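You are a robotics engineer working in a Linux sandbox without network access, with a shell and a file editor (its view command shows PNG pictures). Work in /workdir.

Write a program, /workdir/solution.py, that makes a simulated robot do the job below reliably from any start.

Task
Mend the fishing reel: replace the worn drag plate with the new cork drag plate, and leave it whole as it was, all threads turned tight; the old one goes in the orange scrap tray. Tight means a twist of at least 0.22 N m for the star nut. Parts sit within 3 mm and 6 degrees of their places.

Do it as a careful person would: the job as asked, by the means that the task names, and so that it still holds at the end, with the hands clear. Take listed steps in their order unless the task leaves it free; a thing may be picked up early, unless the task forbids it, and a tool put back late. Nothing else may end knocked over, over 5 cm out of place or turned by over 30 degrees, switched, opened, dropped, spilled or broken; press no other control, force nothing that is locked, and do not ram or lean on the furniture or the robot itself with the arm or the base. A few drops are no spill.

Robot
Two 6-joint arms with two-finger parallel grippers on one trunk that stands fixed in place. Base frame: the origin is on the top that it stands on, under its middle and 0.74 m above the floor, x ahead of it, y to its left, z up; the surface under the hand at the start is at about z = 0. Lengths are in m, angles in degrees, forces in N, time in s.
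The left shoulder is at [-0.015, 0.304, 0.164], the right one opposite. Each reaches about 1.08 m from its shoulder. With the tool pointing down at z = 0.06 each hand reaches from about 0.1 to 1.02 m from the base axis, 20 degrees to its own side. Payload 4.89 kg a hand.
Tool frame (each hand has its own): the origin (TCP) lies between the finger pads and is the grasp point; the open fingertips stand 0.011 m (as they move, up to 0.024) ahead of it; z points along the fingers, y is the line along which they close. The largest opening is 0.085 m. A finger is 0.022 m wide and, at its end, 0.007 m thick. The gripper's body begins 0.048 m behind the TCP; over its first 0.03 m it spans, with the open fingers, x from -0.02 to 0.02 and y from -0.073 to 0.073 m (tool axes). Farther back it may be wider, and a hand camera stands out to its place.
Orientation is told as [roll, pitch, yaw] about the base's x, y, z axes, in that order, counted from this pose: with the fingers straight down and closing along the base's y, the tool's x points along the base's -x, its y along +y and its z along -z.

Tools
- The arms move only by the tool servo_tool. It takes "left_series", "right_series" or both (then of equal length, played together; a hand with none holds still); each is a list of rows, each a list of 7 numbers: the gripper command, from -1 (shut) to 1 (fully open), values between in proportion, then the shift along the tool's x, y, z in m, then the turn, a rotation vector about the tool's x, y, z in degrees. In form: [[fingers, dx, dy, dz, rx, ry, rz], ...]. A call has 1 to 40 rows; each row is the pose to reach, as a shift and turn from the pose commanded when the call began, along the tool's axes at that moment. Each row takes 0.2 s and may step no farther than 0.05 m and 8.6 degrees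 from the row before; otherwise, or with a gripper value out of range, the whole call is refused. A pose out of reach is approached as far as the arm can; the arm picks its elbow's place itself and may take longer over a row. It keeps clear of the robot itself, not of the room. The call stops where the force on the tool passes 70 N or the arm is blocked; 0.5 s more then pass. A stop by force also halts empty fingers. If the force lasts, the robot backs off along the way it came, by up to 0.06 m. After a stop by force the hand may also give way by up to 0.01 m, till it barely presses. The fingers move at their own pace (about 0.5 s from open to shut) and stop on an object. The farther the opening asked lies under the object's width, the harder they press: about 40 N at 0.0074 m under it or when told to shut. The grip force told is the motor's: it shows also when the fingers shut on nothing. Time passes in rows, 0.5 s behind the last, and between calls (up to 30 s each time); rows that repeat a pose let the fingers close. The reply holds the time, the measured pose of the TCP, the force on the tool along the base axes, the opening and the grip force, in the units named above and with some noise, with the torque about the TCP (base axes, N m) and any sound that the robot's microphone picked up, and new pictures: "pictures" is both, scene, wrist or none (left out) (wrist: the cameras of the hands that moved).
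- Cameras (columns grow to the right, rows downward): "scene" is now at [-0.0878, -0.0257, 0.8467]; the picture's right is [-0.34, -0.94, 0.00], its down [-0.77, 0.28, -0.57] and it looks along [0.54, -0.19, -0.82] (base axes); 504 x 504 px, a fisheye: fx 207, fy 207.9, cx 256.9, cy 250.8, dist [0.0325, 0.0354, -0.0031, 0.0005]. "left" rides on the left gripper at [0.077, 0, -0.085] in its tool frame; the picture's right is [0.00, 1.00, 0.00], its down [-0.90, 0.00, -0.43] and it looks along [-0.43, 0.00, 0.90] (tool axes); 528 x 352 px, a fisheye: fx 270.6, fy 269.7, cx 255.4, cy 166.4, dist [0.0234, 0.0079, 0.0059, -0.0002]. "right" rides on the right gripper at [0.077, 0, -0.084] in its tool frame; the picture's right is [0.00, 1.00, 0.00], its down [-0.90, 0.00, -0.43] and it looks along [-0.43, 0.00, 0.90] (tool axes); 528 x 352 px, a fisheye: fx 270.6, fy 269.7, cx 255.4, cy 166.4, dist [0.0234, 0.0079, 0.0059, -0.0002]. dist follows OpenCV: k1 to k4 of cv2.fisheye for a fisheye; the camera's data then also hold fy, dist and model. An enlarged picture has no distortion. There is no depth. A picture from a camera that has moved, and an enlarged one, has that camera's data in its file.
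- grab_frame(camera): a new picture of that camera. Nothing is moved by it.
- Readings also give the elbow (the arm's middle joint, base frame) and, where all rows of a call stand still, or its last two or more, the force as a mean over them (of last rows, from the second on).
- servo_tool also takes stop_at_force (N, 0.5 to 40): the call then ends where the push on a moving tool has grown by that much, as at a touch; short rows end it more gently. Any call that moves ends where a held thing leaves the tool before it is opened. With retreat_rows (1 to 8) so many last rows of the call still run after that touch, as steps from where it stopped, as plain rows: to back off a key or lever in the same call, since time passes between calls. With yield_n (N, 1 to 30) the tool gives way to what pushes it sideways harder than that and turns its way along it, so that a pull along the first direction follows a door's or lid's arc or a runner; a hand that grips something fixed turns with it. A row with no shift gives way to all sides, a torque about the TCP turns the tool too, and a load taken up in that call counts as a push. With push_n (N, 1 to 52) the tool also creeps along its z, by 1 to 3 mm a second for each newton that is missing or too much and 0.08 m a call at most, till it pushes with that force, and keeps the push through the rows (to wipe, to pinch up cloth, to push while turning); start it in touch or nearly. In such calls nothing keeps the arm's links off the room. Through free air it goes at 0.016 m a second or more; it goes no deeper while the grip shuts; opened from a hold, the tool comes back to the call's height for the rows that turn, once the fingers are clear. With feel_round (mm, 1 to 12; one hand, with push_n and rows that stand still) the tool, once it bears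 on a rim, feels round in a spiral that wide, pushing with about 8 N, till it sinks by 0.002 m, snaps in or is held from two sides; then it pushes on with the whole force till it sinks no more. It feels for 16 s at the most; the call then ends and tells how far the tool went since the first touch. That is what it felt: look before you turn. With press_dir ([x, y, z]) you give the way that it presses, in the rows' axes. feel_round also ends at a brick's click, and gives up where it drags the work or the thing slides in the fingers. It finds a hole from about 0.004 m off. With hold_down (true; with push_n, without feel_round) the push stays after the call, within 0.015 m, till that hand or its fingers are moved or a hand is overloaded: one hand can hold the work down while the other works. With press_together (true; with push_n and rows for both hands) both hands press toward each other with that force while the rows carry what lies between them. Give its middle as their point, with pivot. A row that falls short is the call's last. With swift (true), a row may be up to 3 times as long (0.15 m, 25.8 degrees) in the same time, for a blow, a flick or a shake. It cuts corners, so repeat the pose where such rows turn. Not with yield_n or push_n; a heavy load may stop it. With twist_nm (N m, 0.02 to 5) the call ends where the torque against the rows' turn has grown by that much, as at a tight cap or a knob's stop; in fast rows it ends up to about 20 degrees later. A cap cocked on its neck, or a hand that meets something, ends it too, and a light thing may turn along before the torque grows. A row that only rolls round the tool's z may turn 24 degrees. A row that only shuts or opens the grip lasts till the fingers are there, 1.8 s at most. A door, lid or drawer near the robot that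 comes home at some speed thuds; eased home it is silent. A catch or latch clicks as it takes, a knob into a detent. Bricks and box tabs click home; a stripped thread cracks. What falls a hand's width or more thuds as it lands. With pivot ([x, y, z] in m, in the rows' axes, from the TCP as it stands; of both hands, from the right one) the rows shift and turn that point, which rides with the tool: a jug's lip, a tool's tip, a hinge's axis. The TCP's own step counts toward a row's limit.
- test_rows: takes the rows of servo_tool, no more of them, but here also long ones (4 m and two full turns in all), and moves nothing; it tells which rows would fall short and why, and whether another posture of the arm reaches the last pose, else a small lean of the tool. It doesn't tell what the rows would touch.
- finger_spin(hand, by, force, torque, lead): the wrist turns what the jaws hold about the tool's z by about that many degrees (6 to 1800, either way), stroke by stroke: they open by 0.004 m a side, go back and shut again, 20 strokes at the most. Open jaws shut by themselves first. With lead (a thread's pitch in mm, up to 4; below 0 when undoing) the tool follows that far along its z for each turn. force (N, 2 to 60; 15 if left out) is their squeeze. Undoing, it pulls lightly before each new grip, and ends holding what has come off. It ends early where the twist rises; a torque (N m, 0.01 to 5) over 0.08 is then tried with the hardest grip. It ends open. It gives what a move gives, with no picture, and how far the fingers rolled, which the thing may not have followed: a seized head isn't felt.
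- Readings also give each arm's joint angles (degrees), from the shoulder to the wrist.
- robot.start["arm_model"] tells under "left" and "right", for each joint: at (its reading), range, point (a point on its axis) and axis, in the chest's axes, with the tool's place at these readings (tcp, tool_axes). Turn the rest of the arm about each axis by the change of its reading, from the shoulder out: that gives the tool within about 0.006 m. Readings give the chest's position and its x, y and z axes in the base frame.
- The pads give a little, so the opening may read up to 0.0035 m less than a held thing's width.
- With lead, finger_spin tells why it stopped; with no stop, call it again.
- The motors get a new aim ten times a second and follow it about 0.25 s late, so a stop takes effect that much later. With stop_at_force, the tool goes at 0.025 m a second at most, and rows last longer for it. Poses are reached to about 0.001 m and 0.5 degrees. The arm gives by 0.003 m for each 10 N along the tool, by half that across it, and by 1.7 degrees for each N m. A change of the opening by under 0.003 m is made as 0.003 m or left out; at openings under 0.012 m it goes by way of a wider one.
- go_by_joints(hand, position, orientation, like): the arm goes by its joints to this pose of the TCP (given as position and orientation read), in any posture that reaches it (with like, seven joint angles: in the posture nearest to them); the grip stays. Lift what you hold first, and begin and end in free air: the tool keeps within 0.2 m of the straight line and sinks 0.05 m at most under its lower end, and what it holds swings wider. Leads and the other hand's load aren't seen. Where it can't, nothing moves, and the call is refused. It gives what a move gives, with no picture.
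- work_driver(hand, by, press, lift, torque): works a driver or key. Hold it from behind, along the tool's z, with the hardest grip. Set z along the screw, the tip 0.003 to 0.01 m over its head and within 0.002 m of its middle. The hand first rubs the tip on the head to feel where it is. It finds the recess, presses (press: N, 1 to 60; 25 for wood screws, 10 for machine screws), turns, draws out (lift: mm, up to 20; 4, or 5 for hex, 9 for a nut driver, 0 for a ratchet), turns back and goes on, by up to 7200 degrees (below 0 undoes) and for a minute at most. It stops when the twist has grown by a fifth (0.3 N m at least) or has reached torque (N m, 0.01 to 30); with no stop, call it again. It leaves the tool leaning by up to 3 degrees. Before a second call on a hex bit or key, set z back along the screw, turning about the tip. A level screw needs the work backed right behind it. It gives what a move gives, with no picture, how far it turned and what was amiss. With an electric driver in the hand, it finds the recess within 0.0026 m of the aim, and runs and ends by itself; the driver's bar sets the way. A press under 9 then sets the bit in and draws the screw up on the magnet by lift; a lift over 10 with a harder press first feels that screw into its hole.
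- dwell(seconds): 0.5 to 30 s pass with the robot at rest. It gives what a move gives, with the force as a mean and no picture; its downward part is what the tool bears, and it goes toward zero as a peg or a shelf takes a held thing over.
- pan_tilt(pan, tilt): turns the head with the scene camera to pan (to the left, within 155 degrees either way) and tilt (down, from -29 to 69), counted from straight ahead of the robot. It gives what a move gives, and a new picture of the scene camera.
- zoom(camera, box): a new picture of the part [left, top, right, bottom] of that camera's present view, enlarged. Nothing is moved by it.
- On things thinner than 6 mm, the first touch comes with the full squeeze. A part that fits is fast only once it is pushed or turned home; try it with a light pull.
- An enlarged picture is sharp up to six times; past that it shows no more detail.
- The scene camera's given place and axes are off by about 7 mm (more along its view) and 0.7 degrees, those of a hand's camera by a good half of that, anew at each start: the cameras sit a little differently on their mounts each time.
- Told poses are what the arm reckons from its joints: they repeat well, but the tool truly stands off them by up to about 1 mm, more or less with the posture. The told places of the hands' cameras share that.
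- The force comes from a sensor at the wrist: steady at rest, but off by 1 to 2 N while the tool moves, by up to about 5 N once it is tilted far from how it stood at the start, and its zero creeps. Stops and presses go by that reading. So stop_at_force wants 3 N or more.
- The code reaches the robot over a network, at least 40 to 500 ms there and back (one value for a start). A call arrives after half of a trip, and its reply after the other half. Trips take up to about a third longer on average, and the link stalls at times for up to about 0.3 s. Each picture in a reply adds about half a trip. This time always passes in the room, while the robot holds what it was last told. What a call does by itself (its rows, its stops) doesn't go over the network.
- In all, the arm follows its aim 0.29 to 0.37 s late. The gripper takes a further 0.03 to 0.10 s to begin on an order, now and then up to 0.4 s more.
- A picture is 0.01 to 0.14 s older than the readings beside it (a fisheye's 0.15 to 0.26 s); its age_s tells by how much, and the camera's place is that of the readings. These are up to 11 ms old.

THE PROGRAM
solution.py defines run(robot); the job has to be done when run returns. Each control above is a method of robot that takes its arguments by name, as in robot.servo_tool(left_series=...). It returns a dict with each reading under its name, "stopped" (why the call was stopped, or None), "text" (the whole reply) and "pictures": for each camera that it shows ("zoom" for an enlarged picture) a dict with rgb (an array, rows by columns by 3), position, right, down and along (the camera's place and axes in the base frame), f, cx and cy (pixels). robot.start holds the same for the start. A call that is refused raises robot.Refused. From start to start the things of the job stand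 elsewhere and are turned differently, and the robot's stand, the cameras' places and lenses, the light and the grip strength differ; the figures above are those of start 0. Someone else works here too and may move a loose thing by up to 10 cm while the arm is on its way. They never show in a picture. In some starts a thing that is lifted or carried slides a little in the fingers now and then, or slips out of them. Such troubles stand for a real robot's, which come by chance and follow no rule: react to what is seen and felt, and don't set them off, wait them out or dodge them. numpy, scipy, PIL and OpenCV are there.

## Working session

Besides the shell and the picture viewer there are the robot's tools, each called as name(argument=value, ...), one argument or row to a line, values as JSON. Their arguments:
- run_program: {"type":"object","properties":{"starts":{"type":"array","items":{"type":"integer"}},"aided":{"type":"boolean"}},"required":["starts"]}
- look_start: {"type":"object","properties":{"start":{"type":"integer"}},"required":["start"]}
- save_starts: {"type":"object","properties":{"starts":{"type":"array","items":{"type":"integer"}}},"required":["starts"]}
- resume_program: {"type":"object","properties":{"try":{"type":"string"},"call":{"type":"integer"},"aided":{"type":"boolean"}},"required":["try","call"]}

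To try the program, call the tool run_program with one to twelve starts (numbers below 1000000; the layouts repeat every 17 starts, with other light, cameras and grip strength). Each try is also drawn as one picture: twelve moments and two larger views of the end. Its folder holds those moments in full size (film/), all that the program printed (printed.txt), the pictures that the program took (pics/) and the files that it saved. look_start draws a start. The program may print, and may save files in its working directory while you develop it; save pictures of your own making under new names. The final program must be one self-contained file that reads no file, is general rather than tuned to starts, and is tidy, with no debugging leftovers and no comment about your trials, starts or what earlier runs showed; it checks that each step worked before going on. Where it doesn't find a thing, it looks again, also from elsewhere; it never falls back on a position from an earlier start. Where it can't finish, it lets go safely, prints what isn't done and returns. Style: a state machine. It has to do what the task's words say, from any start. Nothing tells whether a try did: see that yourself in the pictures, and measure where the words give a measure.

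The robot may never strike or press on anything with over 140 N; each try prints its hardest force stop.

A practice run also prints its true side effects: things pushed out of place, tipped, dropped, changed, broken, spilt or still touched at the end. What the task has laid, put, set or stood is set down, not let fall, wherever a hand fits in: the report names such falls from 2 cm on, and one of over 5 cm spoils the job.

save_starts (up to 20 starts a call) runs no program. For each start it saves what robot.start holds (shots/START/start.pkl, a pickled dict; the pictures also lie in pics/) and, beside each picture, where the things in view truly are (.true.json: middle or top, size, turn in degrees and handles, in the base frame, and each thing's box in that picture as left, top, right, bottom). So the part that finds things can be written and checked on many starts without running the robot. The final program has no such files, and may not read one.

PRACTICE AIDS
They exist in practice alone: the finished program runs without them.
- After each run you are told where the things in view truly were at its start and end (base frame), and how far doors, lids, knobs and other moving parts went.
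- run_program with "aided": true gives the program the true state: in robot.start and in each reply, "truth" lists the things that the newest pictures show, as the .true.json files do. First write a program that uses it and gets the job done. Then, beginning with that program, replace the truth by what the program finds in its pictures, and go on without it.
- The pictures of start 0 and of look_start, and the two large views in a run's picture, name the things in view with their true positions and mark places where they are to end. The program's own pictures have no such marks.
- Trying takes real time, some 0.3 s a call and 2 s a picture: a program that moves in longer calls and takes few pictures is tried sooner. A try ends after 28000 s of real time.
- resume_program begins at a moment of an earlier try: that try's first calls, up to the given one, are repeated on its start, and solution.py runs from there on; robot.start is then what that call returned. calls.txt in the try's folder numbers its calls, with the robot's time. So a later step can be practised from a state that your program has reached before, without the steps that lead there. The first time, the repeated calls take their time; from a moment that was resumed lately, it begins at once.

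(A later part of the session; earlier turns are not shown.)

```bash
cd /workdir && cat src/a_model.py src/b_view.py src/c_find.py
```

```text
"""Mend a fishing reel: swap its worn drag plate for the new cork one.

The right arm does the work and its hand camera does the measuring; the left arm keeps out of the way.
Lengths are in metres and angles in degrees. A part's place is the middle of its underside.
"""
from dataclasses import dataclass, replace
from functools import cached_property
from itertools import product

import cv2
import numpy as np
from scipy.optimize import least_squares
from scipy.spatial.transform import Rotation

X, Y, Z = np.eye(3)


# ---------------------------------------------------------------- geometry

def heading(angle):
    """Horizontal unit vectors at these angles from the x axis."""
    angle = np.radians(angle)
    return np.stack([np.cos(angle), np.sin(angle), np.zeros_like(angle)], -1)


def bearing(vector):
    return np.degrees(np.arctan2(vector[1], vector[0]))


def wrap(angle, period=360):
    return (angle + period / 2) % period - period / 2


def unit(vector):
    return vector / max(np.linalg.norm(vector), 1e-12)


def at_height(point, z):
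    return np.array([point[0], point[1], z])


def span(a, b):
    """Horizontal distance between two points."""
    return float(np.hypot(a[0] - b[0], a[1] - b[1]))


def turned(*angles, order='xyz'):
    return Rotation.from_euler(order, angles, degrees=True).as_matrix()


@dataclass(frozen=True)
class Pose:
    """Where a thing is: it is turned by yaw about its own axis, which leans by tilt toward the bearing fall."""
    place: np.ndarray
    yaw: float = 0.0
    tilt: float = 0.0
    fall: float = 0.0

    @cached_property
    def axes(self):
        return turned(self.yaw - self.fall, self.tilt, self.fall, order='zyz')

    def points(self, own):
        """Points of the thing's own frame in the base frame."""
        return self.place + own @ self.axes.T

    def overturned(self, height):
        """The same pose of a thing of this height that is alike on both faces, counted from its other face."""
        return Pose(self.points(height * Z), 2 * self.fall - self.yaw, 180 - self.tilt, self.fall + 180)


@dataclass(frozen=True)
class Stance:
    """A pose of the tool. The yaw is not wrapped, so it also tells how the wrist is wound.

    A positive lean swings the fingertips to the camera's side.
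    """
    place: np.ndarray
    yaw: float
    lean: float = 0.0
    roll: float = 0.0

    @cached_property
    def axes(self):
        return turned(self.roll, self.lean, self.yaw) * (-1, 1, -1)

    def moved(self, by):
        return replace(self, place=self.place + by)

    def at(self, z):
        return replace(self, place=at_height(self.place, z))


PALM, WRIST = 0.048, 0.242      # how far behind the TCP the gripper's body begins and the wrist bends


def fingertip(opening):
    """How far the fingertips stand ahead of the TCP."""
    return np.sqrt(0.0575 ** 2 - (opening / 2 - 0.0057) ** 2) - 0.033


# ---------------------------------------------------------------- the reel and its parts

def drum(radius, bottom, top, middle=0.0):
    """A cylinder, as the corners of its two faces."""
    outline = middle + radius * heading(np.arange(0, 360, 15.0))
    return np.array([outline + bottom * Z, outline + top * Z])


def nut_arm(angle):
    """A bar from the nut's hub outward, with as many corners as a drum."""
    corners = [out * heading(angle) + side * heading(angle + 90)
               for out, side in ((0.0102, -0.004), (0.023, -0.004), (0.023, 0.004), (0.0102, 0.004))]
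    return np.repeat([corners + 0.001 * Z, corners + 0.011 * Z], 6, axis=1)


@dataclass(frozen=True, eq=False)
class Part:
    """A round part that goes on the spindle. Heights count from its underside."""
    name: str
    radius: float
    height: float
    seat: float         # height above the table at which it sits on the reel
    width: float        # between the pads
    tips: float         # height of the fingertips in a grip
    rings: tuple        # (radius, height) of the circular edges seen from above
    face: tuple         # (radius, height) of a circle on its top that shows its colour
    colours: tuple      # that of its top comes first
    shape: tuple        # prisms, the one with the bore first
    match: float        # how well they fit pictures in which the part shows clearly
    period: int = 0     # the tool's yaw in a grip is the part's plus a multiple of this; 0 for any yaw
    two_faced: bool = False     # either side may be up

    def turn(self, angle):
        """The least turn that looks like a turn by this angle."""
        return wrap(angle, self.period) if self.period else 0


SPINDLE_TOP, BORE = 0.1145, 0.0044
PITCH, THREAD_START = 0.00125, 0.1105      # the nut rests at that height before its thread takes
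DOT_CIRCLE, DOT_RADIUS, DOT_HEIGHT = 0.033, 0.00645, 0.028
DOT_ANGLES = np.array([45, 90, 135, 225, 270, 315])
TRAY_HALF, TRAY_HEIGHT, TRAY_FLOOR = np.array([0.065, 0.055]), 0.02, 0.004
LEAFLET_HALF, LEAFLET_HEIGHT = np.array([0.21, 0.0965]), 0.265

NUT = Part('star nut', radius=0.0235, height=0.012, seat=0.103, width=0.044, tips=0.0015,
           rings=((0.00425, 0.012), (0.01025, 0.012)), face=(0.007, 0.012), colours=('red',),
           shape=(drum(0.011, 0, 0.012), *map(nut_arm, range(0, 360, 60))), match=0.66, period=60, two_faced=True)
COLLAR = Part('collar', radius=0.011, height=0.012, seat=0.091, width=0.022, tips=0.0015,
              rings=((0.00445, 0.012), (0.01025, 0.012)), face=(0.0075, 0.012), colours=('brass',),
              shape=(drum(0.011, 0, 0.012),), match=0.74, two_faced=True)
SPOOL = Part('spool', radius=0.05, height=0.047, seat=0.049, width=0.032, tips=0.031,
             rings=((0.0044, 0.042), (0.0152, 0.042), (0.04965, 0.0274)), face=(0.043, 0.028), colours=('grey', 'line'),
             shape=(drum(0.016, 0.028, 0.042), drum(0.05, 0, 0.003), drum(0.043, 0.003, 0.025), drum(0.05, 0.025, 0.028),
                    *(drum(0.007, 0.028, 0.047, 0.04 * side) for side in (X, -X)),
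                    *(drum(DOT_RADIUS, 0.028, 0.0282, DOT_CIRCLE * way) for way in heading(DOT_ANGLES))),
             match=0.65, period=180)
CORK = Part('cork plate', radius=0.026, height=0.009, seat=0.040, width=0.052, tips=0.001,
            rings=((0.0044, 0.009), (0.02535, 0.0083)), face=(0.016, 0.009), colours=('cork', 'brass'),
            shape=(drum(0.026, 0, 0.009),), match=0.85)
WORN = replace(CORK, name='worn plate', rings=((0.0256, 0.0068),), colours=('dark', 'brass'), match=0.62, two_faced=True)


# ---------------------------------------------------------------- pictures

COLOURS = {     # ranges of hue, saturation and value
    'red': ((-25, 8), (0.3, 1), (0.08, 1)),
    'orange': ((6, 24), (0.55, 1), (0.15, 1)),
    'cork': ((20, 55), (0.18, 0.8), (0.15, 1)),
    'brass': ((25, 75), (0.15, 1), (0.12, 1)),
    'line': ((60, 100), (0.35, 1), (0.15, 1)),
    'grey': ((-180, 180), (0, 0.4), (0.2, 1)),
    'dark': ((-180, 180), (0, 1), (0.001, 0.42)),
    'paper': ((-180, 180), (0, 0.2), (0.35, 1)),
    'table': ((95, 172), (0.12, 0.7), (0.08, 0.8)),
}


class View:
    """A picture with its camera's place and axes (the rows right, down and along)."""

    def __init__(self, picture, place=None, axes=None):
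        self.lens = picture
        self.place = np.array(picture['position']) if place is None else place
        self.axes = np.array([picture[k] for k in ('right', 'down', 'along')]) if axes is None else axes

    @cached_property
    def image(self):
        return cv2.GaussianBlur(self.lens['rgb'].astype(np.float32), (0, 0), 0.6)

    def project(self, points):
        x, y, z = np.moveaxis((points - self.place) @ self.axes.T, -1, 0)
        lens = self.lens
        if lens.get('model') == 'fisheye':
            off_axis = np.maximum(np.hypot(x, y), 1e-9)
            angle = np.minimum(np.arctan2(off_axis, z), 1.5)
            scale = angle * np.polyval([*lens['dist'][::-1], 1], angle ** 2) / off_axis
        else:
            scale = 1 / np.maximum(z, 1e-6)
        return np.stack([lens['cx'] + lens['f'] * x * scale, lens['cy'] + lens.get('fy', lens['f']) * y * scale], -1)

    def sample(self, image, points):
        """What an image like this view's holds at a two-dimensional array of points; nan outside it."""
        pixels = np.clip(self.project(points), -9, 9999).astype(np.float32)
        return cv2.remap(image, pixels, None, cv2.INTER_LINEAR, borderValue=(np.nan,) * 3)

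    def colours(self, points):
        return self.sample(self.image, points)

    def pixel_size(self, point):
        return np.linalg.norm(point - self.place) / self.lens['f']

    def box(self, point, radius):
        """A square of the picture that holds a ball of this radius round the point."""
        size = np.array(self.lens['rgb'].shape[1::-1])
        half = np.clip(radius / self.pixel_size(point), 30, size.min() / 2)
        middle = np.clip(self.project(point), half, size - half)
        return [int(edge) for edge in (*(middle - half), *(middle + half))]


def flat_grid(middle, half, step):
    """Points on the level plane through middle, with x along the columns and y along the rows."""
    ticks = np.arange(-round(half / step), round(half / step) + 1) * step
    return middle + ticks[None, :, None] * X + ticks[:, None, None] * Y


def has_colour(rgb, *names):
    """Which of a two-dimensional array of colours are of one of these kinds."""
    hsv = cv2.cvtColor(np.nan_to_num(rgb) / 255, cv2.COLOR_RGB2HSV)
    hsv[..., 0] = wrap(hsv[..., 0])
    return np.any([cv2.inRange(hsv, *np.array(COLOURS[name]).T) for name in names], axis=0)


def edge_strength(view, rings, places, blur):
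    """For each place, how well each ring round it shows as an edge, from 0 to 1."""
    outward = heading(np.arange(0, 360, 9.0) + 2)
    strengths = []
    for radius, height in rings:
        middles = places[:, None] + height * Z
        inner, outer = (view.colours(middles + (radius + side) * outward) for side in (-blur, blur))
        step = np.linalg.norm(outer - inner, axis=-1) / (np.linalg.norm(outer + inner, axis=-1) + 40)
        step = np.nan_to_num(step)
        strengths.append(np.mean(step / (step + 0.06), axis=1))
    return np.array(strengths)


def fit_rings(view, rings, guess, freedoms):
    """Shift the rings from guess, by at most the vectors in freedoms, to where they lie best on edges.

    Returns the place, and for each ring how much better it shows there than a little wider or narrower.
    """
    limit = np.linalg.norm(freedoms, axis=1)
    directions = np.array(freedoms) / limit[:, None]
    pixel = view.pixel_size(guess)
    shift, reach, step = np.zeros_like(limit), limit, max(min(limit.max() / 3, 0.001), pixel)
    while step > 0.00004:
        ticks = [np.arange(-np.ceil(r / step), np.ceil(r / step) + 1) * step for r in reach]
        shifts = np.clip(shift + np.stack(np.meshgrid(*ticks), -1).reshape(-1, len(reach)), -limit, limit)
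        strength = edge_strength(view, rings, guess + shifts @ directions, max(0.7 * step, pixel))
        shift = shifts[np.argmax(np.sqrt(strength).sum(0))]
        reach, step = np.minimum(reach, 1.5 * step), step / 2.5
    place = guess + shift @ directions
    blur, aside = max(1.3 * pixel, 0.0003), max(4 * pixel, 0.0016)
    on, wider, narrower = (edge_strength(view, [(r + d, h) for r, h in rings], place[None], blur)[:, 0]
                           for d in (0, aside, -aside))
    return place, on - np.minimum(wider, narrower)


def colour_share(view, part, place):
    """How much of the part's face, if it lay there, has the part's colour."""
    radius, height = part.face
    circle = place + height * Z + radius * heading(np.arange(0, 360, 7.5))
    return float(has_colour(view.colours(circle[None]), part.colours[0]).mean())


def part_yaw(view, part, place):
    """The direction of an arm of the nut, or of the spool's two knobs."""
    if not part.period:
        return 0.0
    yaws = np.arange(0, part.period, 0.5)
    if part is NUT:
        arms = heading(yaws[:, None] + np.arange(0, 360, 60.0))
        points = np.concatenate([place + 0.0105 * Z + r * arms for r in np.linspace(0.015, 0.021, 7)], axis=1)
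        match = has_colour(view.colours(points), 'red').mean(1)
    else:
        dots = place + DOT_HEIGHT * Z + DOT_CIRCLE * heading(yaws[:, None] + DOT_ANGLES)
        points = np.concatenate([dots + 0.8 * DOT_RADIUS * way for way in heading(np.arange(0, 360, 45.0))], axis=1)
        match = -np.log(np.nan_to_num(view.colours(points).max(-1), nan=100) + 20).mean(1)
    best = yaws[np.argmax(match)]
    near = wrap(yaws - best, part.period)
    weight = np.maximum(match - match.max() + 0.3 * np.ptp(match), 0) * (abs(near) < 20) + 1e-9
    return float(best + np.average(near, weights=weight))


def speckle(view, place):
    """How plainly the plate that lies there shows the dark specks of cork; its brass back has none."""
    grid = flat_grid(place + CORK.height * Z, CORK.radius, 0.0005)
    shade = cv2.GaussianBlur(np.log(np.nan_to_num(view.colours(grid))[..., 1:].sum(-1) + 10), (0, 0), 1.6)
    xx, yy, xy = (cv2.Sobel(shade, -1, *order) for order in ((2, 0), (0, 2), (1, 1)))
    dips = (xx + yy) / 2 - np.hypot((xx - yy) / 2, xy)
    radii = np.linalg.norm((grid - place)[..., :2], axis=-1)
    return float(np.percentile(dips[(radii > 0.008) & (radii < 0.021)], 99))


def see_part(view, part, guess, freedoms):
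    """The part's pose near guess, or None if it is not there."""
    place, edges = fit_rings(view, part.rings, guess, freedoms)
    if min(edges[-1], edges.mean()) < 0.25 or colour_share(view, part, place) < 0.45:
        return None
    return Pose(place, part_yaw(view, part, place))


# ---------------------------------------------------------------- finding things on the table

BENCH = np.array([0.33, -0.25, 0.0])     # middle of the part of the table that is searched
BENCH_HALF, CELL = 0.5, 0.002


def blobs(mask, grid, least, most):
    """The middle and the points of each patch of the mask with an area between least and most, largest first."""
    count, labels, stats, _ = cv2.connectedComponentsWithStats(mask.astype(np.uint8))
    areas = stats[:, cv2.CC_STAT_AREA] * CELL ** 2
    patches = [grid[labels == k] for k in np.argsort(-areas) if k > 0 and least <= areas[k] <= most]
    return [(points.mean(0), points) for points in patches]


def colour_blobs(view, colour, z, least, most):
    grid = flat_grid(BENCH + z * Z, BENCH_HALF, CELL)
    mask = has_colour(view.colours(grid), colour).astype(np.uint8)
    return blobs(cv2.morphologyEx(mask, cv2.MORPH_CLOSE, np.ones((3, 3))), grid, least, most)


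def match_dots(view, guess, reach):
    """The spool's pose near guess that best fits its black dots, and how dark they are there."""
    places = flat_grid(guess + DOT_HEIGHT * Z, reach, 0.0015).reshape(-1, 3)
    angles = np.arange(0, 360, 5)

    def brightness(radius):
        return np.nan_to_num(view.colours(places[:, None] + radius * heading(angles)).max(-1))

    flange = np.percentile(brightness(0.0445), 30, axis=1)[:, None] + 1
    dark = np.mean([np.clip(1 - brightness(DOT_CIRCLE + d) / flange, 0, 1) for d in (-0.0045, 0, 0.0045)], axis=0)
    dots = (angles[:36, None] + DOT_ANGLES) // 5
    match = np.mean([dark[:, (dots + k) % 72] for k in (-1, 0, 1)], axis=(0, 3))
    match -= np.mean([dark[:, (dots + k) % 72] for k in (-4, 4)], axis=(0, 3))
    place, yaw = np.unravel_index(np.argmax(match), match.shape)
    return Pose(places[place] - DOT_HEIGHT * Z, float(angles[yaw])), float(match.max())


def find_reel(views):
    """The spool under a red star that shows in two views; pictures of it on the leaflet lie at other heights."""
    best, best_match = None, 0.25
    for view in views:
        for star, _ in colour_blobs(view, 'red', NUT.seat + NUT.height, 3e-4, 25e-4):
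            fits = [match_dots(other, at_height(star, SPOOL.seat), 0.018) for other in views]
            fits.sort(key=lambda fit: -fit[1])
            if fits[1][1] > best_match:
                best, best_match = fits[0][0], fits[1][1]
    return best


def find_tray(view):
    for _, points in colour_blobs(view, 'orange', TRAY_HEIGHT / 2, 0.006, 0.025):
        middle, size, angle = cv2.minAreaRect(points[:, :2].astype(np.float32))
        if np.all(abs(np.sort(size)[::-1] - 2 * TRAY_HALF - 0.006) < 0.018):
            return Pose(at_height(middle, 0), angle if size[0] > size[1] else angle + 90)
    return None


def find_leaflet(views):
    """The pose of the folded leaflet: its near face is paper up to its border and no farther."""
    along, up = np.linspace(-0.9, 0.9, 9), np.linspace(0.1, 0.9, 5)

    def border(inset):
        """Points of the face this far inside its border, as (along the ridge, across it, up)."""
        u, t = 1 - inset / LEAFLET_HALF[0], inset / LEAFLET_HEIGHT
        face = np.array([(a, b) for a in along for b in (t, 1 - t)] + [(a, b) for a in (-u, u) for b in up])
        return np.c_[face[:, 0] * LEAFLET_HALF[0], (face[:, 1] - 1) * LEAFLET_HALF[1], face[:, 1] * LEAFLET_HEIGHT]

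    papers = [np.float32(has_colour(view.image, 'paper')) - has_colour(view.image, 'table') for view in views]
    best, half, yaws = Pose(BENCH + 0.1 * X, -90.0), 0.36, np.arange(-90, 90, 6.0)
    for step in (0.02, 0.008, 0.003):
        places, fits = flat_grid(best.place, half, step).reshape(-1, 1, 3), []
        for yaw in best.yaw + yaws:
            axes = np.array([heading(yaw), heading(yaw + 90), Z])
            match = sum(np.nan_to_num(view.sample(paper, places + border(step) @ axes)
                                      - view.sample(paper, places + border(-step) @ axes)).mean(1)
                        for view, paper in zip(views, papers))
            fits.append((match.max(), Pose(places[np.argmax(match), 0], yaw)))
        match, best = max(fits, key=lambda fit: fit[0])
        half, yaws = 1.5 * step, np.linspace(-1, 1, 7) * 300 * step
    return best if match > 0.6 else None


def bare_table(views):
    """For each point of the bench, whether some view shows the bare table there."""
    grid = flat_grid(BENCH, BENCH_HALF, CELL)
    bare = np.any([has_colour(view.colours(grid), 'table') for view in views], axis=0).astype(np.uint8)
    return cv2.medianBlur(bare, 3)


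def fit_mount(hand, shots, reel):
    """Fit the hand camera's mounting error and the reel's pose to the dots and the nut in (picture, stance) shots.

    Leaves the error with the hand, and returns the reel's pose and the typical miss.
    """
    marks = []
    for shot in shots:
        view = hand.view(*shot)
        spool, _ = match_dots(view, at_height(reel.place, SPOOL.seat), 0.016)
        yaw = reel.yaw + wrap(spool.yaw - reel.yaw, 180)
        circles = [(DOT_RADIUS, DOT_CIRCLE, angle, SPOOL.seat + DOT_HEIGHT, 0.003) for angle in DOT_ANGLES]
        for radius, out, angle, z, reach in circles + [(NUT.rings[0][0], 0, 0, NUT.seat + NUT.height, 0.006)]:
            rings = [(radius, 0)] if out else [(radius, 0) for radius, _ in NUT.rings]
            middle, edges = fit_rings(view, rings, at_height(spool.place + out * heading(yaw + angle), z),
                                     [reach * X, reach * Y])
            if edges.min() > (0.5 if out else 0.25):
                marks.append((shot, out, angle, z, view.project(middle), view.pixel_size(middle)))
    if len(marks) < 10:
        return reel, np.inf

    def misses(values):
        hand.mount_error = values[:6]
        return np.concatenate([
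            size * (hand.view(*shot).project(at_height(values[6:8], z) + out * heading(values[8] + angle)) - pixel)
            for shot, out, angle, z, pixel, size in marks] + [values[:3] / 20, values[3:6] / 35])

    fit = least_squares(misses, [*hand.mount_error, *reel.place[:2], reel.yaw], loss='soft_l1', f_scale=0.0002,
                        x_scale=[0.001] * 3 + [0.01] * 3 + [0.001, 0.001, 1], gtol=None)
    return Pose(at_height(fit.x[6:8], 0), fit.x[8]), float(np.percentile(abs(misses(fit.x)), 75))
```

```bash
cd /workdir && cat src/c_match.py src/d_hand.py src/e_room.py
```

```text
# ---------------------------------------------------------------- a part in any pose

def part_mask(rgb, part):
    return np.float32(has_colour(rgb, *part.colours) & ~has_colour(rgb, 'table'))


def edge_field(image, faint):
    """The edges of an image as two channels: their strength, from 0 to 1, times the cosine and sine of twice their angle."""
    dx, dy = (np.atleast_3d(cv2.Sobel(image, -1, *way, scale=1 / 8)) for way in ((1, 0), (0, 1)))
    strength = np.sqrt((dx ** 2 + dy ** 2).sum(-1)) + 1e-6
    return np.dstack([(dx ** 2 - dy ** 2).sum(-1), (2 * dx * dy).sum(-1)]) / (strength * (strength + faint))[..., None]


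class Patch:
    """A square of a view, drawn on the plane that faces the camera at a point, for matching with a part's shape."""

    def __init__(self, view, part, middle, reach, step):
        self.eye, self.part, self.middle, self.step = view.place, part, middle, step
        along = unit(middle - view.place)
        right = unit(np.cross(view.axes[1], along))
        self.axes = np.array([right, np.cross(along, right), along])
        self.size = int(1.25 * np.hypot(part.radius, part.height / 2) / step) + 3
        self.reach = int(1.8 * reach / step) + 2
        side = 2 * (self.size + self.reach) + 1
        ticks = (np.arange(3 * side) - (3 * side - 1) / 2) * step / 3
        rgb = view.colours(middle + ticks[None, :, None] * self.axes[0] + ticks[:, None, None] * self.axes[1])
        mask, shades = (cv2.resize(image, (side, side), interpolation=cv2.INTER_AREA)
                        for image in (part_mask(rgb, part), np.log(rgb + 25)))
        edges = cv2.GaussianBlur(np.nan_to_num(edge_field(shades, 0.07)), (0, 0), 0.7)
        self.features = np.dstack([edges, mask]).astype(np.float32)

    def pixels(self, points):
        """Where points show, in pixels from the middle."""
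        local = (points - self.eye) @ self.axes.T
        return local[..., :2] / local[..., 2:] * np.linalg.norm(self.middle - self.eye) / self.step

    def drawing(self, pose):
        """The part's prisms in shades of their own, the nearer over the farther, and the outline that they fill."""
        prisms, eye = np.array(self.part.shape), (self.eye - pose.place) @ pose.axes
        near = int(eye[2] > self.part.height / 2)
        layers = np.round(prisms[:, 0, 0, 2], 2) * (2 * near - 1)
        order = np.lexsort([prisms.mean((1, 2)) @ eye, layers])
        bore = drum(BORE, *[near * prisms[0, 1, 0, 2]] * 2)
        side = 2 * self.size + 1
        image = np.zeros((2 * side, 2 * side), np.uint8)
        outlines = np.int32(8 * (2 * self.pixels(pose.points(np.array([*prisms[order], bore]))) + side - 0.5))
        for k, corners in enumerate(outlines):
            cv2.fillConvexPoly(image, cv2.convexHull(corners.reshape(-1, 2)), 60 + 40 * (k % 2), shift=3)
            cv2.fillConvexPoly(image, corners[near], 150 + 45 * (k % 3), shift=3)
        return [cv2.resize(np.float32(layer), (side, side), interpolation=cv2.INTER_AREA) for layer in (image, image > 0)]

    def match(self, pose):
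        """How well the part shows in this pose, for each shift of it in the patch."""
        shades, body = self.drawing(pose)
        edges = edge_field(shades, 8) * np.where(cv2.erode(body, None) < 0.99, 1, 0.4)[..., None]
        rim = cv2.dilate(body, None, iterations=max(self.size // 7, 1)) - body
        template = np.dstack([edges / np.linalg.norm(edges, axis=-1).sum(), (body / body.sum() - rim / rim.sum()) / 2])
        return cv2.matchTemplate(self.features, template.astype(np.float32), cv2.TM_CCORR)


def match_part(views, part, middle, reach, step, turns):
    """For each (yaw, tilt, fall), the best match of the part with its middle near that point; the best first."""
    patches = [Patch(view, part, middle, reach, step) for view in views]
    ticks = np.arange(-round(reach / step), round(reach / step) + 1) * step
    shifts = np.stack(np.meshgrid(ticks, ticks, ticks), -1).reshape(-1, 3)
    cells = [np.ravel_multi_index(np.int32(patch.pixels(middle + shifts) + patch.reach + 0.5).T[::-1],
                                  (2 * patch.reach + 1,) * 2, mode='clip') for patch in patches]
    corners, fits = np.reshape(part.shape, (-1, 3)), []
    for turn in turns:
        pose = Pose(middle - part.height / 2 * Pose(middle, *turn).axes[:, 2], *turn)
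        score = sum(patch.match(pose).take(cell) for patch, cell in zip(patches, cells)) / len(patches)
        score[shifts[:, 2] < -pose.points(corners)[:, 2].min() - step] = -1
        best = np.argmax(score)
        fits.append((float(score[best]), replace(pose, place=pose.place + shifts[best])))
    return sorted(fits, key=lambda fit: -fit[0])


def nearby_turns(part, pose, angle):
    """The pose's (yaw, tilt, fall), and those of the poses that differ from it by this angle about its own axes."""
    for change in product((0, -angle, angle), (0, -angle, angle), (0, -angle, angle) if part.period else (0,)):
        axes = pose.axes @ turned(*change)
        tilt, fall = np.degrees(np.arccos(np.clip(axes[2, 2], -1, 1))), bearing(axes[:, 2])
        yield bearing((Pose(Z, 0, tilt, fall).axes.T @ axes)[:, 0]), tilt, fall


def dotted_underside(views, pose):
    """Whether black dots show where the plain underside of a spool in this pose would be."""
    def facing(view):
        return unit(pose.place - view.place) @ pose.axes[:, 2]

    view = max(views, key=facing)
    shades = np.nan_to_num(view.colours(pose.points(DOT_CIRCLE * heading(np.arange(0, 360, 5.0)))[None])).max(-1)
    return facing(view) > 0.5 and np.mean(shades < 0.4 * np.percentile(shades, 75)) > 0.15


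def locate(views, part, middle, reach):
    """The best match of the part near a point, however it may lie, and its pose then."""
    turns = [(yaw, tilt, fall) for tilt in range(0, 181 if part is SPOOL else 91, 15)
             for fall in np.linspace(0, 360, int(24 * np.sin(np.radians(tilt))) + 1, endpoint=False)
             for yaw in range(0, part.period or 1, 60 if part is SPOOL else 20)]
    step, rough, fits = part.radius / 10, [], []
    for _, pose in match_part(views, part, middle, reach, step, turns):
        if len(rough) < 4 and all(pose.axes[:, 2] @ other.axes[:, 2] < 0.93
                                  or np.linalg.norm(pose.place - other.place) > part.radius / 2 for other in rough):
            rough.append(pose)
    if part is SPOOL:
        rough.append(rough[0].overturned(DOT_HEIGHT))
    for pose in rough:
        turns = [(yaw, pose.tilt, pose.fall) for yaw in range(0, part.period or 1, 10)]
        _, pose = match_part(views, part, pose.points(part.height / 2 * Z), 2 * step, step, turns)[0]
        for angle, fineness in ((10, 16), (10, 16), (6, 24), (6, 24), (3, 32), (2, 32)):
            score, pose = match_part(views, part, pose.points(part.height / 2 * Z), 5 * part.radius / fineness,
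                                     part.radius / fineness, nearby_turns(part, pose, angle))[0]
        fits.append((0 if part is SPOOL and dotted_underside(views, pose) else score, pose))
    return max(fits, key=lambda fit: fit[0])


def on_leaflet(leaflet, point):
    offset = point - leaflet.place
    along, across = abs(offset @ heading(leaflet.yaw)), abs(offset @ heading(leaflet.yaw + 90))
    return along < LEAFLET_HALF[0] and across < LEAFLET_HALF[1] * (1 - (point[2] - 0.02) / LEAFLET_HEIGHT)


def likely_places(views, part, near, leaflet):
    """The middles of patches of about the part's colour and size on which the views agree, the likeliest first."""
    cell = 0.004
    distance = np.linalg.norm(flat_grid(np.zeros(3), 1.5 * part.radius + 2 * cell, cell), axis=-1)
    inside, outside = distance < part.radius, abs(distance - 1.25 * part.radius - cell) < 0.25 * part.radius + cell / 2
    kernel = np.float32(inside / inside.sum() - outside / outside.sum())
    masks = [cv2.blur(part_mask(view.image, part), (3, 3)) for view in views]
    grids = np.array([flat_grid(BENCH + z * Z, BENCH_HALF, cell) for z in np.arange(part.face[1] / 2, 0.125, 0.01)])
    match = np.array([np.median([cv2.filter2D(np.nan_to_num(view.sample(mask, grid)), -1, kernel)
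                                 for view, mask in zip(views, masks)], axis=0) for grid in grids])
    match -= 0.3 * grids[..., 2]
    places = []
    while len(places) < 12 and match.max() > 0.08:
        peak = np.unravel_index(np.argmax(match), match.shape)
        if not on_leaflet(leaflet, grids[peak]):
            places.append((match[peak] - 1.5 * span(grids[peak], near), grids[peak]))
        match[:, np.linalg.norm((grids[0] - grids[peak])[..., :2], axis=-1) < part.radius + 0.015] = 0
    return [place for _, place in sorted(places, key=lambda pair: -pair[0])]


# ---------------------------------------------------------------- the hand

class Slipped(Exception):
    """The part is not in the fingers, or not where it should be."""


class Bumped(Exception):
    """A move through what seemed to be free air was stopped."""


class Stuck(Exception):
    """The job cannot go on."""


class Hand:
    """One arm with its gripper and camera."""

    def __init__(self, robot, side):
        self.robot, self.side, self.reply, self.fingers = robot, side, robot.start, 1.0
        self.base = at_height(robot.start['arm_model'][side]['point'][0], 0)
        camera, stance = View(robot.start['pictures'][side]), self.stance
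        self.lens = camera.lens
        self.mount_place = (camera.place - stance.place) @ stance.axes
        self.mount_axes = Rotation.from_matrix(camera.axes @ stance.axes).as_matrix()
        self.mount_error = np.zeros(6)
        self.aim = stance       # the pose last commanded; rows count from it

    def reading(self, name):
        return np.array(self.reply[f'{self.side}_{name}'])

    @property
    def stance(self):
        roll, lean, yaw = self.reading('orientation')
        joints = self.reading('joint angles')
        wound = joints[0] - joints[6]
        return Stance(self.reading('position'), wound + wrap(yaw - wound), lean, roll)

    @property
    def opening(self):
        return float(self.reading('grip_width'))

    @property
    def winding(self):
        return float(self.reading('joint angles')[6])

    def arm_bearing(self, point):
        """The shoulder's angle with the wrist over this point: the yaw in the middle of the wrist's range."""
        return bearing(point - self.base) - np.degrees(np.arcsin(min(0.134 / span(point, self.base), 1)))

    def balls(self, stance, opening):
        """Balls (x, y, z, radius) that cover the fingers, the gripper's body, the camera and the wrist's joints."""
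        tip, pad = fingertip(opening), opening / 2
        half = [(x, pad + 0.004, tip - back, 0.004) for x in (-0.0075, 0.0075) for back in (0.004, 0.012, 0.022)]
        half += [(0, pad + 0.012, tip - 0.038, 0.014), (0, max(pad + 0.016, 0.045), -0.042, 0.018),
                 (0, 0.03, -0.068, 0.022), (0.075, 0.02, -0.098, 0.026)]
        balls = np.array(half + [(x, -y, z, radius) for x, y, z, radius in half]
                         + [(0, 0, -0.068, 0.02), (0, 0, -0.11, 0.043), (0, 0, -0.16, 0.046), (0, 0, -WRIST, 0.065)])
        balls[:, :3] = stance.place + balls[:, :3] @ stance.axes.T
        across = heading(self.arm_bearing(balls[-1, :3]) + 90)
        joint = balls[-1, :3] + 0.1 * unit(np.cross(across, stance.axes[:, 2]))
        return np.array([*balls, (*joint, 0.065), (*(joint - 0.127 * across), 0.065)])

    # seeing

    def view(self, picture, stance):
        axes = self.mount_axes @ stance.axes.T
        place = stance.place + stance.axes @ self.mount_place + self.mount_error[:3] @ axes
        return View(picture, place, Rotation.from_rotvec(self.mount_error[3:]).as_matrix() @ axes)

    def look(self):
        return self.view(self.robot.grab_frame(camera=self.side)['pictures'][self.side], self.stance)

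    def look_at(self, point, radius):
        box = self.view(self.lens, self.stance).box(point, radius)
        return self.view(self.robot.zoom(camera=self.side, box=box)['pictures']['zoom'], self.stance)

    # moving

    def series(self, path):
        """The rows for a path of stances, with turns that count on past half a circle."""
        aim, rows, last = self.aim, [], np.zeros(3)
        for stance in path:
            turn = Rotation.from_matrix(aim.axes.T @ stance.axes).as_rotvec(degrees=True)
            other_way = turn * (1 - 360 / max(np.linalg.norm(turn), 1e-9))
            last = min(turn, other_way, key=lambda option: np.linalg.norm(option - last))
            rows.append([self.fingers, *map(float, (stance.place - aim.place) @ aim.axes), *map(float, last)])
        return {f'{self.side}_series': rows}

    def play(self, path, **options):
        """Follow the path and tell whether something stopped the tool."""
        self.reply = self.robot.servo_tool(**self.series(path), pictures='none', **options)
        stopped, now, aim = self.reply['stopped'] or '', self.stance, path[-1]
        if 'now the measured one' in stopped or 'feel_round' in options:
            aim = now
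        elif 'push_n' in options:
            aim = aim.at(now.place[2])
        elif stopped:
            way = unit(aim.place - self.aim.place)
            aim = aim.moved(way * (way @ (now.place - aim.place)))
        turn = Rotation.from_matrix(now.axes.T @ aim.axes).magnitude()
        self.aim = now if turn > np.radians(2) or np.linalg.norm(now.place - aim.place) > 0.004 else aim
        if 'left the tool' in stopped:
            raise Slipped
        return bool(stopped)

    def path(self, start, *stances, step=0.035):
        """Steps from stance to stance that swing round the arm's base instead of cutting close to it."""
        def polar(s):
            return np.array([span(s.place, self.base), bearing(s.place - self.base), s.place[2], s.yaw, s.lean, s.roll])

        steps = []
        for a, b in zip(map(polar, (start, *stances)), map(polar, stances)):
            change = b - a
            length = np.linalg.norm([change[0], np.radians(change[1]) * max(a[0], b[0]), change[2]])
            count = int(max(length / step, abs(change[3:]).sum() / 8) + 0.99)
            for radius, angle, z, *turn in np.linspace(a, b, count + 1)[1:]:
                steps.append(Stance(self.base + radius * heading(angle) + z * Z, *turn))
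        return steps

    def reaches(self, *stances):
        path = self.path(self.aim, *stances) + [stances[-1]]
        thinned = path[::-(len(path) // 40 + 1)][::-1]
        return 'every row is in reach' in self.robot.test_rows(**self.series(thinned))['text']

    def go(self, *stances):
        path = self.path(self.aim, *stances) + [stances[-1]]
        for first in range(0, len(path), 40):
            if self.play(path[first:first + 40]):
                raise Bumped

    def settle(self, stance):
        """Go to a stance close by, by its absolute pose: rows only count on from the last, and contacts make them drift."""
        try:
            self.reply = self.robot.go_by_joints(
                hand=self.side, position=stance.place.tolist(), like=self.reading('joint angles').tolist(),
                orientation=[float(angle) for angle in (stance.roll, stance.lean, wrap(stance.yaw))])
        except self.robot.Refused:
            return self.go(stance)
        self.aim = self.stance if self.reply['stopped'] else stance
        if self.reply['stopped']:
            raise Slipped if 'left the tool' in self.reply['stopped'] else Bumped

    def probe(self, shift, force):
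        """Move straight and slowly by this vector; tell whether a touch of that force ended the move."""
        shares = np.linspace(0, 1, min(int(np.linalg.norm(shift) / 0.004), 38) + 2)[1:]
        return self.play([self.aim.moved(share * shift) for share in (*shares, 1)], stop_at_force=force)

    def feel_for_hole(self):
        """Press down lightly and search in a spiral until the held part sinks."""
        self.play([self.aim] * 2, push_n=8, feel_round=4, press_dir=[float(x) for x in -Z @ self.aim.axes])

    def spin(self, angle, step=22.0, pitch=PITCH, **options):
        """Turn the upright tool, clockwise from above for a positive angle, following a thread of this pitch."""
        aim = self.aim
        return self.play([replace(aim, place=aim.place - pitch * turn / 360 * Z, yaw=aim.yaw - turn)
                          for turn in np.linspace(0, angle, int(abs(angle) / step) + 2)[1:]], **options)

    def rest(self):
        self.reply = self.robot.dwell(seconds=0.5)

    def set_fingers(self, opening):
        fingers = float(np.clip(2 * opening / 0.085 - 1, -1, 1))
        if fingers != self.fingers:
            self.fingers = fingers
            self.play([self.aim])


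# ---------------------------------------------------------------- keeping clear

MARGIN = 0.012          # gap kept to everything on the way


def block(middle, yaw, half_length, half_width, top):
    """An upright solid: (x, y, yaw, half length, half width, rounding, bottom, top)."""
    return middle[0], middle[1], yaw, half_length, half_width, 0, 0, top


def column(middle, radius, top, bottom=0):
    return middle[0], middle[1], 0, 0, 0, radius, bottom, top


def part_solids(part, pose):
    solids = []
    for corners in pose.points(np.array(part.shape)).reshape(len(part.shape), -1, 3):
        middle = corners.mean(0)
        radius = np.linalg.norm((corners - middle)[:, :2], axis=1).max()
        solids.append(column(middle, radius, corners[:, 2].max(), corners[:, 2].min()))
    return solids


def reel_solids(reel):
    """The back plate, and under and beside it the wooden block, the reel's foot and the brackets."""
    side = heading(reel.yaw + 90)
    return [column(reel.place, 0.056, 0.032, 0.024),
            block(reel.place + 0.027 * side, reel.yaw, 0.042, 0.073, 0.023),
            block(reel.place + 0.065 * side, reel.yaw, 0.036, 0.015, 0.052),
            block(reel.place + 0.06 * side, reel.yaw, 0.065, 0.015, 0.012)]


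def tray_solids(tray):
    """The four walls."""
    length, width = TRAY_HALF - 0.002
    return [block(tray.place + out * heading(tray.yaw + turn), tray.yaw + turn, 0.003, half, TRAY_HEIGHT)
            for turn, out, half in zip((0, 90, 180, 270), (length, width) * 2, (width, length) * 2)]


def leaflet_solids(leaflet):
    """The tent as a flight of steps."""
    return [block(leaflet.place, leaflet.yaw, LEAFLET_HALF[0] + 0.01, LEAFLET_HALF[1] * (1 - k / 14) + 0.004,
                  LEAFLET_HEIGHT * (k + 1) / 14) for k in range(14)]


def spacing(balls, solids):
    """For each ball (x, y, z, radius) and each solid, how far the ball's middle lies beside, above and below it."""
    x, y, yaw, half_length, half_width, rounding, bottom, top = np.array(solids).T
    dx, dy, z = balls[:, :1] - x, balls[:, 1:2] - y, balls[:, 2:3]
    cos, sin = np.cos(np.radians(yaw)), np.sin(np.radians(yaw))
    beyond = np.maximum([abs(dx * cos + dy * sin) - half_length, abs(dy * cos - dx * sin) - half_width], 0)
    return np.maximum(np.hypot(*beyond) - rounding, 0), z - top, bottom - z


def clearance(balls, solids):
    """The smallest gap between any of the balls and any of the solids."""
    aside, above, below = spacing(balls, solids)
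    return float((np.hypot(aside, np.maximum(np.maximum(above, below), 0)) - balls[:, 3:]).min())


def rise_needed(balls, solids):
    """How far the balls have to go up to pass over the solids by MARGIN."""
    aside, above, _ = spacing(balls, solids)
    reach = balls[:, 3:] + MARGIN
    return float(np.max(np.sqrt(np.maximum(reach ** 2 - aside ** 2, 0)) - above, where=aside < reach, initial=0))


def lowest(balls):
    return float((balls[:, 2] - balls[:, 3]).min())


def arch(heights):
    """The indices of the heights on which a string, drawn tight over them from the first to the last, would lie."""
    corners = [0]
    while (last := corners[-1]) < len(heights) - 1:
        slopes = (heights[last + 1:] - heights[last]) / np.arange(1, len(heights) - last)
        corners.append(len(heights) - 1 - int(np.argmax(slopes[::-1])))
    return corners


# ---------------------------------------------------------------- holding a part

@dataclass(frozen=True)
class Hold:
    """How a part sits in the fingers: its place in the tool's frame, and how the tool is turned in the part's."""
    part: Part
    offset: np.ndarray
    yaw: float
    lean: float
    roll: float = 0.0

    @property
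    def axes(self):
        return Stance(Z, self.yaw, self.lean, self.roll).axes

    def place(self, stance):
        return stance.place + stance.axes @ self.offset

    def upright(self, place, yaw):
        """The stance, with the tool at this yaw, in which the part stands level at that place."""
        stance = Stance(place, yaw, self.lean, self.roll)
        return stance.moved(-stance.axes @ self.offset)

    def at(self, pose):
        """The stance in which the part has this pose."""
        axes = pose.axes @ self.axes
        x, y, z = axes[2]
        lean, roll = bearing((np.hypot(y, z), x)), bearing((-z, y))
        return Stance(pose.place - axes @ self.offset, bearing(-axes[:, 0]), lean, roll)

    def overturned(self):
        """The same hold, with the part's other face counted as its top."""
        return replace(self, offset=self.offset + self.part.height * Z @ self.axes, lean=self.lean + 180)

    def balls(self, stance):
        """Points over the part's two faces."""
        part = self.part
        own = np.concatenate([drum(share * part.radius, 0, part.height)[:, ::2] for share in (0.3, 0.65, 1)], axis=1)
        in_tool = self.offset + own.reshape(-1, 3) @ self.axes
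        return np.c_[stance.place + in_tool @ stance.axes.T, np.zeros(len(in_tool))]


def plan_hold(part, yaw, lean):
    """A hold across the part: with the pads' lowest corner just clear of what it lies on, or else round its middle."""
    axes = Stance(Z, yaw, lean).axes
    if lean > 50:
        return Hold(part, (fingertip(part.width) - 0.006) * Z - part.height / 2 * Z @ axes, yaw, lean)
    off_middle = min(lean / 5000, 0.008)
    above = part.tips + (0.011 - abs(off_middle)) * np.sin(np.radians(abs(lean)))
    return Hold(part, fingertip(part.width) * Z - off_middle * X - above * Z @ axes, yaw, lean)


def plan_holds(part, leans, yaws=None):
    return [plan_hold(part, yaw, lean) for lean, yaw in product(leans, yaws or range(0, 360, part.period or 15))]


def rim_hold(yaw, roll):
    """A hold on the spool's two faces, from its rim. With a roll past 90 the spool swings into line as it is lifted."""
    depth = 0.012
    between = (SPOOL.radius - depth) * heading(yaw - np.copysign(90, roll)) + DOT_HEIGHT / 2 * Z
    return Hold(SPOOL, (fingertip(DOT_HEIGHT) - depth) * Z - between @ Stance(Z, yaw, 0, roll).axes, yaw, 0, roll)
```

```bash
cd /workdir && cat src/f_cell.py
```

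```text
# ---------------------------------------------------------------- the work place: what is where, and safe moves in it

WRIST_RANGE = 165
OUTLOOKS = (Stance(np.array([0.36, -0.36, 0.33]), 0, 25), Stance(np.array([0.27, -0.2, 0.33]), 45, 20),
            Stance(np.array([0.4, -0.15, 0.36]), -40, 25), Stance(np.array([0.2, -0.15, 0.33]), 110, 20),
            Stance(np.array([0.45, -0.45, 0.33]), -90, 20))


class Cell:
    """What the robot knows of the table, and the moves and looks that rest on it."""

    def __init__(self, robot):
        self.robot = robot
        self.hand = Hand(robot, 'right')
        self.reel = self.tray = self.leaflet = self.bare = None
        self.stack = [WORN, SPOOL, COLLAR, NUT]     # on the spindle, lowest first
        self.lying = {}                             # the pose of each loose part that has been seen
        self.hold = None
        self.clutter = 0.015                        # height up to which unknown things may stand on the table
        self.empty_grips = []                       # places where a part seemed to be, but could not be gripped

    def seat(self, part):
        return Pose(at_height(self.reel.place, part.seat), self.reel.yaw)

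    def held_place(self):
        return self.hold.place(self.hand.stance)

    def parts(self, without=None):
        poses = {part: self.seat(part) for part in self.stack} | self.lying
        return [(part, pose) for part, pose in poses.items() if part is not without]

    def solids(self, without=None):
        """The camera's post, the arm's base and everything on the table."""
        return [column((0, 0), 0.05, 0.1), column(self.hand.base, 0.08, 0.1), *leaflet_solids(self.leaflet),
                *tray_solids(self.tray), *reel_solids(self.reel), column(self.reel.place, 0.004, SPINDLE_TOP),
                *(solid for part, pose in self.parts(without) for solid in part_solids(part, pose))]

    def in_tray(self, place, margin=0.0):
        offset = place - self.tray.place
        return all(abs(offset @ heading(self.tray.yaw + turn)) < half - margin for turn, half in zip((0, 90), TRAY_HALF))

    def free_spots(self, part):
        """Places on the bare table, in front of the arm, with room for the part and the fingers; nearest first."""
        room = cv2.distanceTransform(self.bare, cv2.DIST_L2, 5)[::5, ::5] * CELL
        need = max(part.radius + 0.02, part.width / 2 + 0.035)
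        spots = flat_grid(BENCH, BENCH_HALF, CELL)[::5, ::5][room > need]
        aside = spacing(spots, self.solids())[0].min(1)
        spots = [spot for spot in spots[aside > need] if 0.28 < span(spot, self.hand.base) < 0.7
                 and bearing(spot - self.hand.base) < 75 and not self.in_tray(spot)]
        return sorted(spots, key=lambda spot: span(spot, self.reel.place))

    # moving

    def balls(self, stance):
        """Balls that cover the hand and what it holds."""
        held = [self.hold.balls(stance)] if self.hold else []
        return np.concatenate([self.hand.balls(stance, self.hand.opening), *held])

    def route(self, goal):
        """Stances that lead to the goal in an arch over what stands in between; None if the arm can't follow any."""
        hand, start = self.hand, self.hand.aim
        solids = self.solids() + [column(BENCH, 2, self.clutter)]
        middle = Stance((start.place + goal.place) / 2, (start.yaw + goal.yaw) / 2, (start.lean + goal.lean) / 2)
        outward = middle.moved(0.12 * heading(bearing(middle.place - hand.base)))
        for detour in ([], [outward], [outward.at(0.33)]):
            steps = [start, *hand.path(start, *detour, goal, step=0.012)]
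            rises = np.array([rise_needed(self.balls(step), solids) for step in steps])
            corners = arch(rises)
            rises = np.interp(range(len(steps)), corners, rises[corners])
            corners = sorted({*corners, len(hand.path(start, *detour, step=0.012))})
            route = [steps[k].moved(rises[k] * Z) for k in corners] + [goal]
            if max(stance.place[2] for stance in route) < 0.42 and hand.reaches(*route):
                return route
        return None

    def travel(self, stances, above=0.0, behind=0.0, wound=None, toward=None):
        """Go to above or behind the best of these stances: upright, clear of things, the wrist wound about so far.

        The part that the hand goes toward is not in its way. Returns the stance's index, or None if none will do.
        """
        hand, solids, ranked = self.hand, self.solids(without=toward), []
        wound = hand.winding if wound is None else wound
        for index, stance in enumerate(stances):
            wrist = stance.place - WRIST * stance.axes[:, 2]
            winding = wrap(hand.arm_bearing(wrist) - stance.yaw)
            stance = replace(stance, yaw=hand.arm_bearing(wrist) - winding)
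            back = above * Z - behind * stance.axes[:, 2]
            balls = np.concatenate([hand.balls(stance.moved(share * back), hand.opening) for share in (0, 0.5, 1)])
            if abs(winding) <= WRIST_RANGE and span(wrist, hand.base) > 0.245 and lowest(balls * (1, 1, 1, 1.15)) > -0.002:
                gap = clearance(balls, solids)
                cost = (abs(stance.lean) + 2 * abs(stance.roll)) / 15 + abs(winding - wound) / 150
                if gap > -0.002:
                    ranked.append((cost + 150 * max(0.015 - gap, 0) + 3 * (gap < 0.003), index, stance, back))
        for _, index, stance, back in sorted(ranked)[:30]:
            if (route := self.route(stance.moved(back))) and (not behind or hand.reaches(*route, stance)):
                hand.go(*route)
                return index
        return None

    # looking

    def face(self, point, distance, way=Z):
        """Bring the camera to that distance from the point, this way from it; False if it can't get there."""
        stances = []
        for yaw, lean in product(range(0, 360, 30), (0, 20, 45)):
            camera = self.hand.view(self.hand.lens, Stance(np.zeros(3), yaw, lean))
            right, down, along = camera.axes @ -way
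            if abs(right) < 0.6 * along and -0.35 < down / along < 0.12:
                stances.append(Stance(point + distance * way - camera.place, yaw, lean))
        return self.travel(stances) is not None

    def viewpoints(self, point, distance):
        """Visit up to three places, well apart, from which the camera has a free sight of the point."""
        def openness(way):
            sight = point + np.linspace(0.015, distance, 20)[:, None] * way
            return min(clearance(np.c_[sight, np.zeros(20)], solids), 0.012)

        solids, used = self.solids(), []
        ways = [Z, *(unit(Z + slope * way) for slope in (0.57, 1) for way in heading(np.arange(0, 360, 45.0)))]
        for way in sorted(ways, key=openness, reverse=True):
            if len(used) < 3 and all(way @ other < 0.88 for other in used) and self.face(point, distance, way):
                used.append(way)
                yield way

    def see(self, part, guess, freedoms):
        reach = max(np.linalg.norm(freedom * (1, 1, 0.5)) for freedom in freedoms)
        view = self.hand.look_at(guess + part.face[1] * Z, part.radius + reach + 0.004)
        return see_part(view, part, guess, freedoms)

    def see_lying(self, part, place):
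        """The part's pose if it lies flat near that place on the table or in the tray."""
        return self.see(part, at_height(place, TRAY_FLOOR * self.in_tray(place)), [0.012 * X, 0.012 * Y])

    def see_on_spindle(self, part):
        """The part's pose if it is on the spindle, at its seat or a little above."""
        return self.see(part, self.seat(part).place + 0.004 * Z, [0.007 * Z, 0.0006 * X, 0.0006 * Y])

    def feel_hold(self):
        if self.hand.opening < self.hold.part.width / 2:
            raise Slipped

    def check_hold(self):
        """Measure how far the part has slid down or up in the fingers; tell whether it shows there, lying level."""
        self.feel_hold()
        hold, part, stance = self.hold, self.hold.part, self.hand.stance
        pose = self.see(part, hold.place(stance), [0.01 * Z, 0.0007 * stance.axes[:, 1]])
        if pose is not None:
            turn = part.turn(stance.yaw - pose.yaw - hold.yaw)
            self.hold = replace(hold, offset=(pose.place - stance.place) @ stance.axes, yaw=hold.yaw + turn)
        return pose is not None

    def examine(self, part, point):
        """Look closely at a point from several sides: how well the part shows near it, and its pose."""
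        views = [self.hand.look_at(point, part.radius + 0.035) for _ in self.viewpoints(point, 0.18 + part.radius)]
        return locate(views, part, point, 0.03) if len(views) > 1 else (0, None)

    def ruled_out(self, part, place):
        """Whether a look-alike lies there, or the fingers have twice shut on nothing there."""
        return (sum(np.linalg.norm(place - other) < 0.02 for other in self.empty_grips) > 1
                or any('brass' in part.colours and other.colours[-1] == 'brass'
                       and np.linalg.norm(place - pose.place) < other.radius for other, pose in self.parts()))

    def search(self, part, near):
        """Look round for a loose part, first about the point near; its pose, or None.

        The longer the search lasts, the poorer a match will do, as the part may be half hidden.
        """
        around = [self.hand.base + radius * heading(angle) for radius in (0.28, 0.58) for angle in (-20, 25, 70, 105)]
        tried, best, enough = [], (0, None), part.match
        for middle in [at_height(near, 0), *sorted(around, key=lambda point: span(point, near))]:
            views = [self.hand.look() for _ in self.viewpoints(middle, 0.3)]
            places = likely_places(views, part, near, self.leaflet) if len(views) > 1 else []
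            fresh = [place for place in places
                     if not self.ruled_out(part, place) and all(span(place, other) > 0.025 for other in tried)]
            for place in fresh[:2]:
                tried.append(place)
                score, pose = self.examine(part, place)
                if score > best[0] and not self.ruled_out(part, pose.place):
                    best = score, pose
                if best[0] > enough:
                    return best[1]
            enough = max(0.88 * enough, 0.65 * part.match)
            if best[0] > enough:
                return best[1]
        return None

    def measure_tray(self):
        for _ in self.viewpoints(self.tray.place, 0.3):
            if tray := find_tray(self.hand.look()):
                self.tray = tray
                return
```

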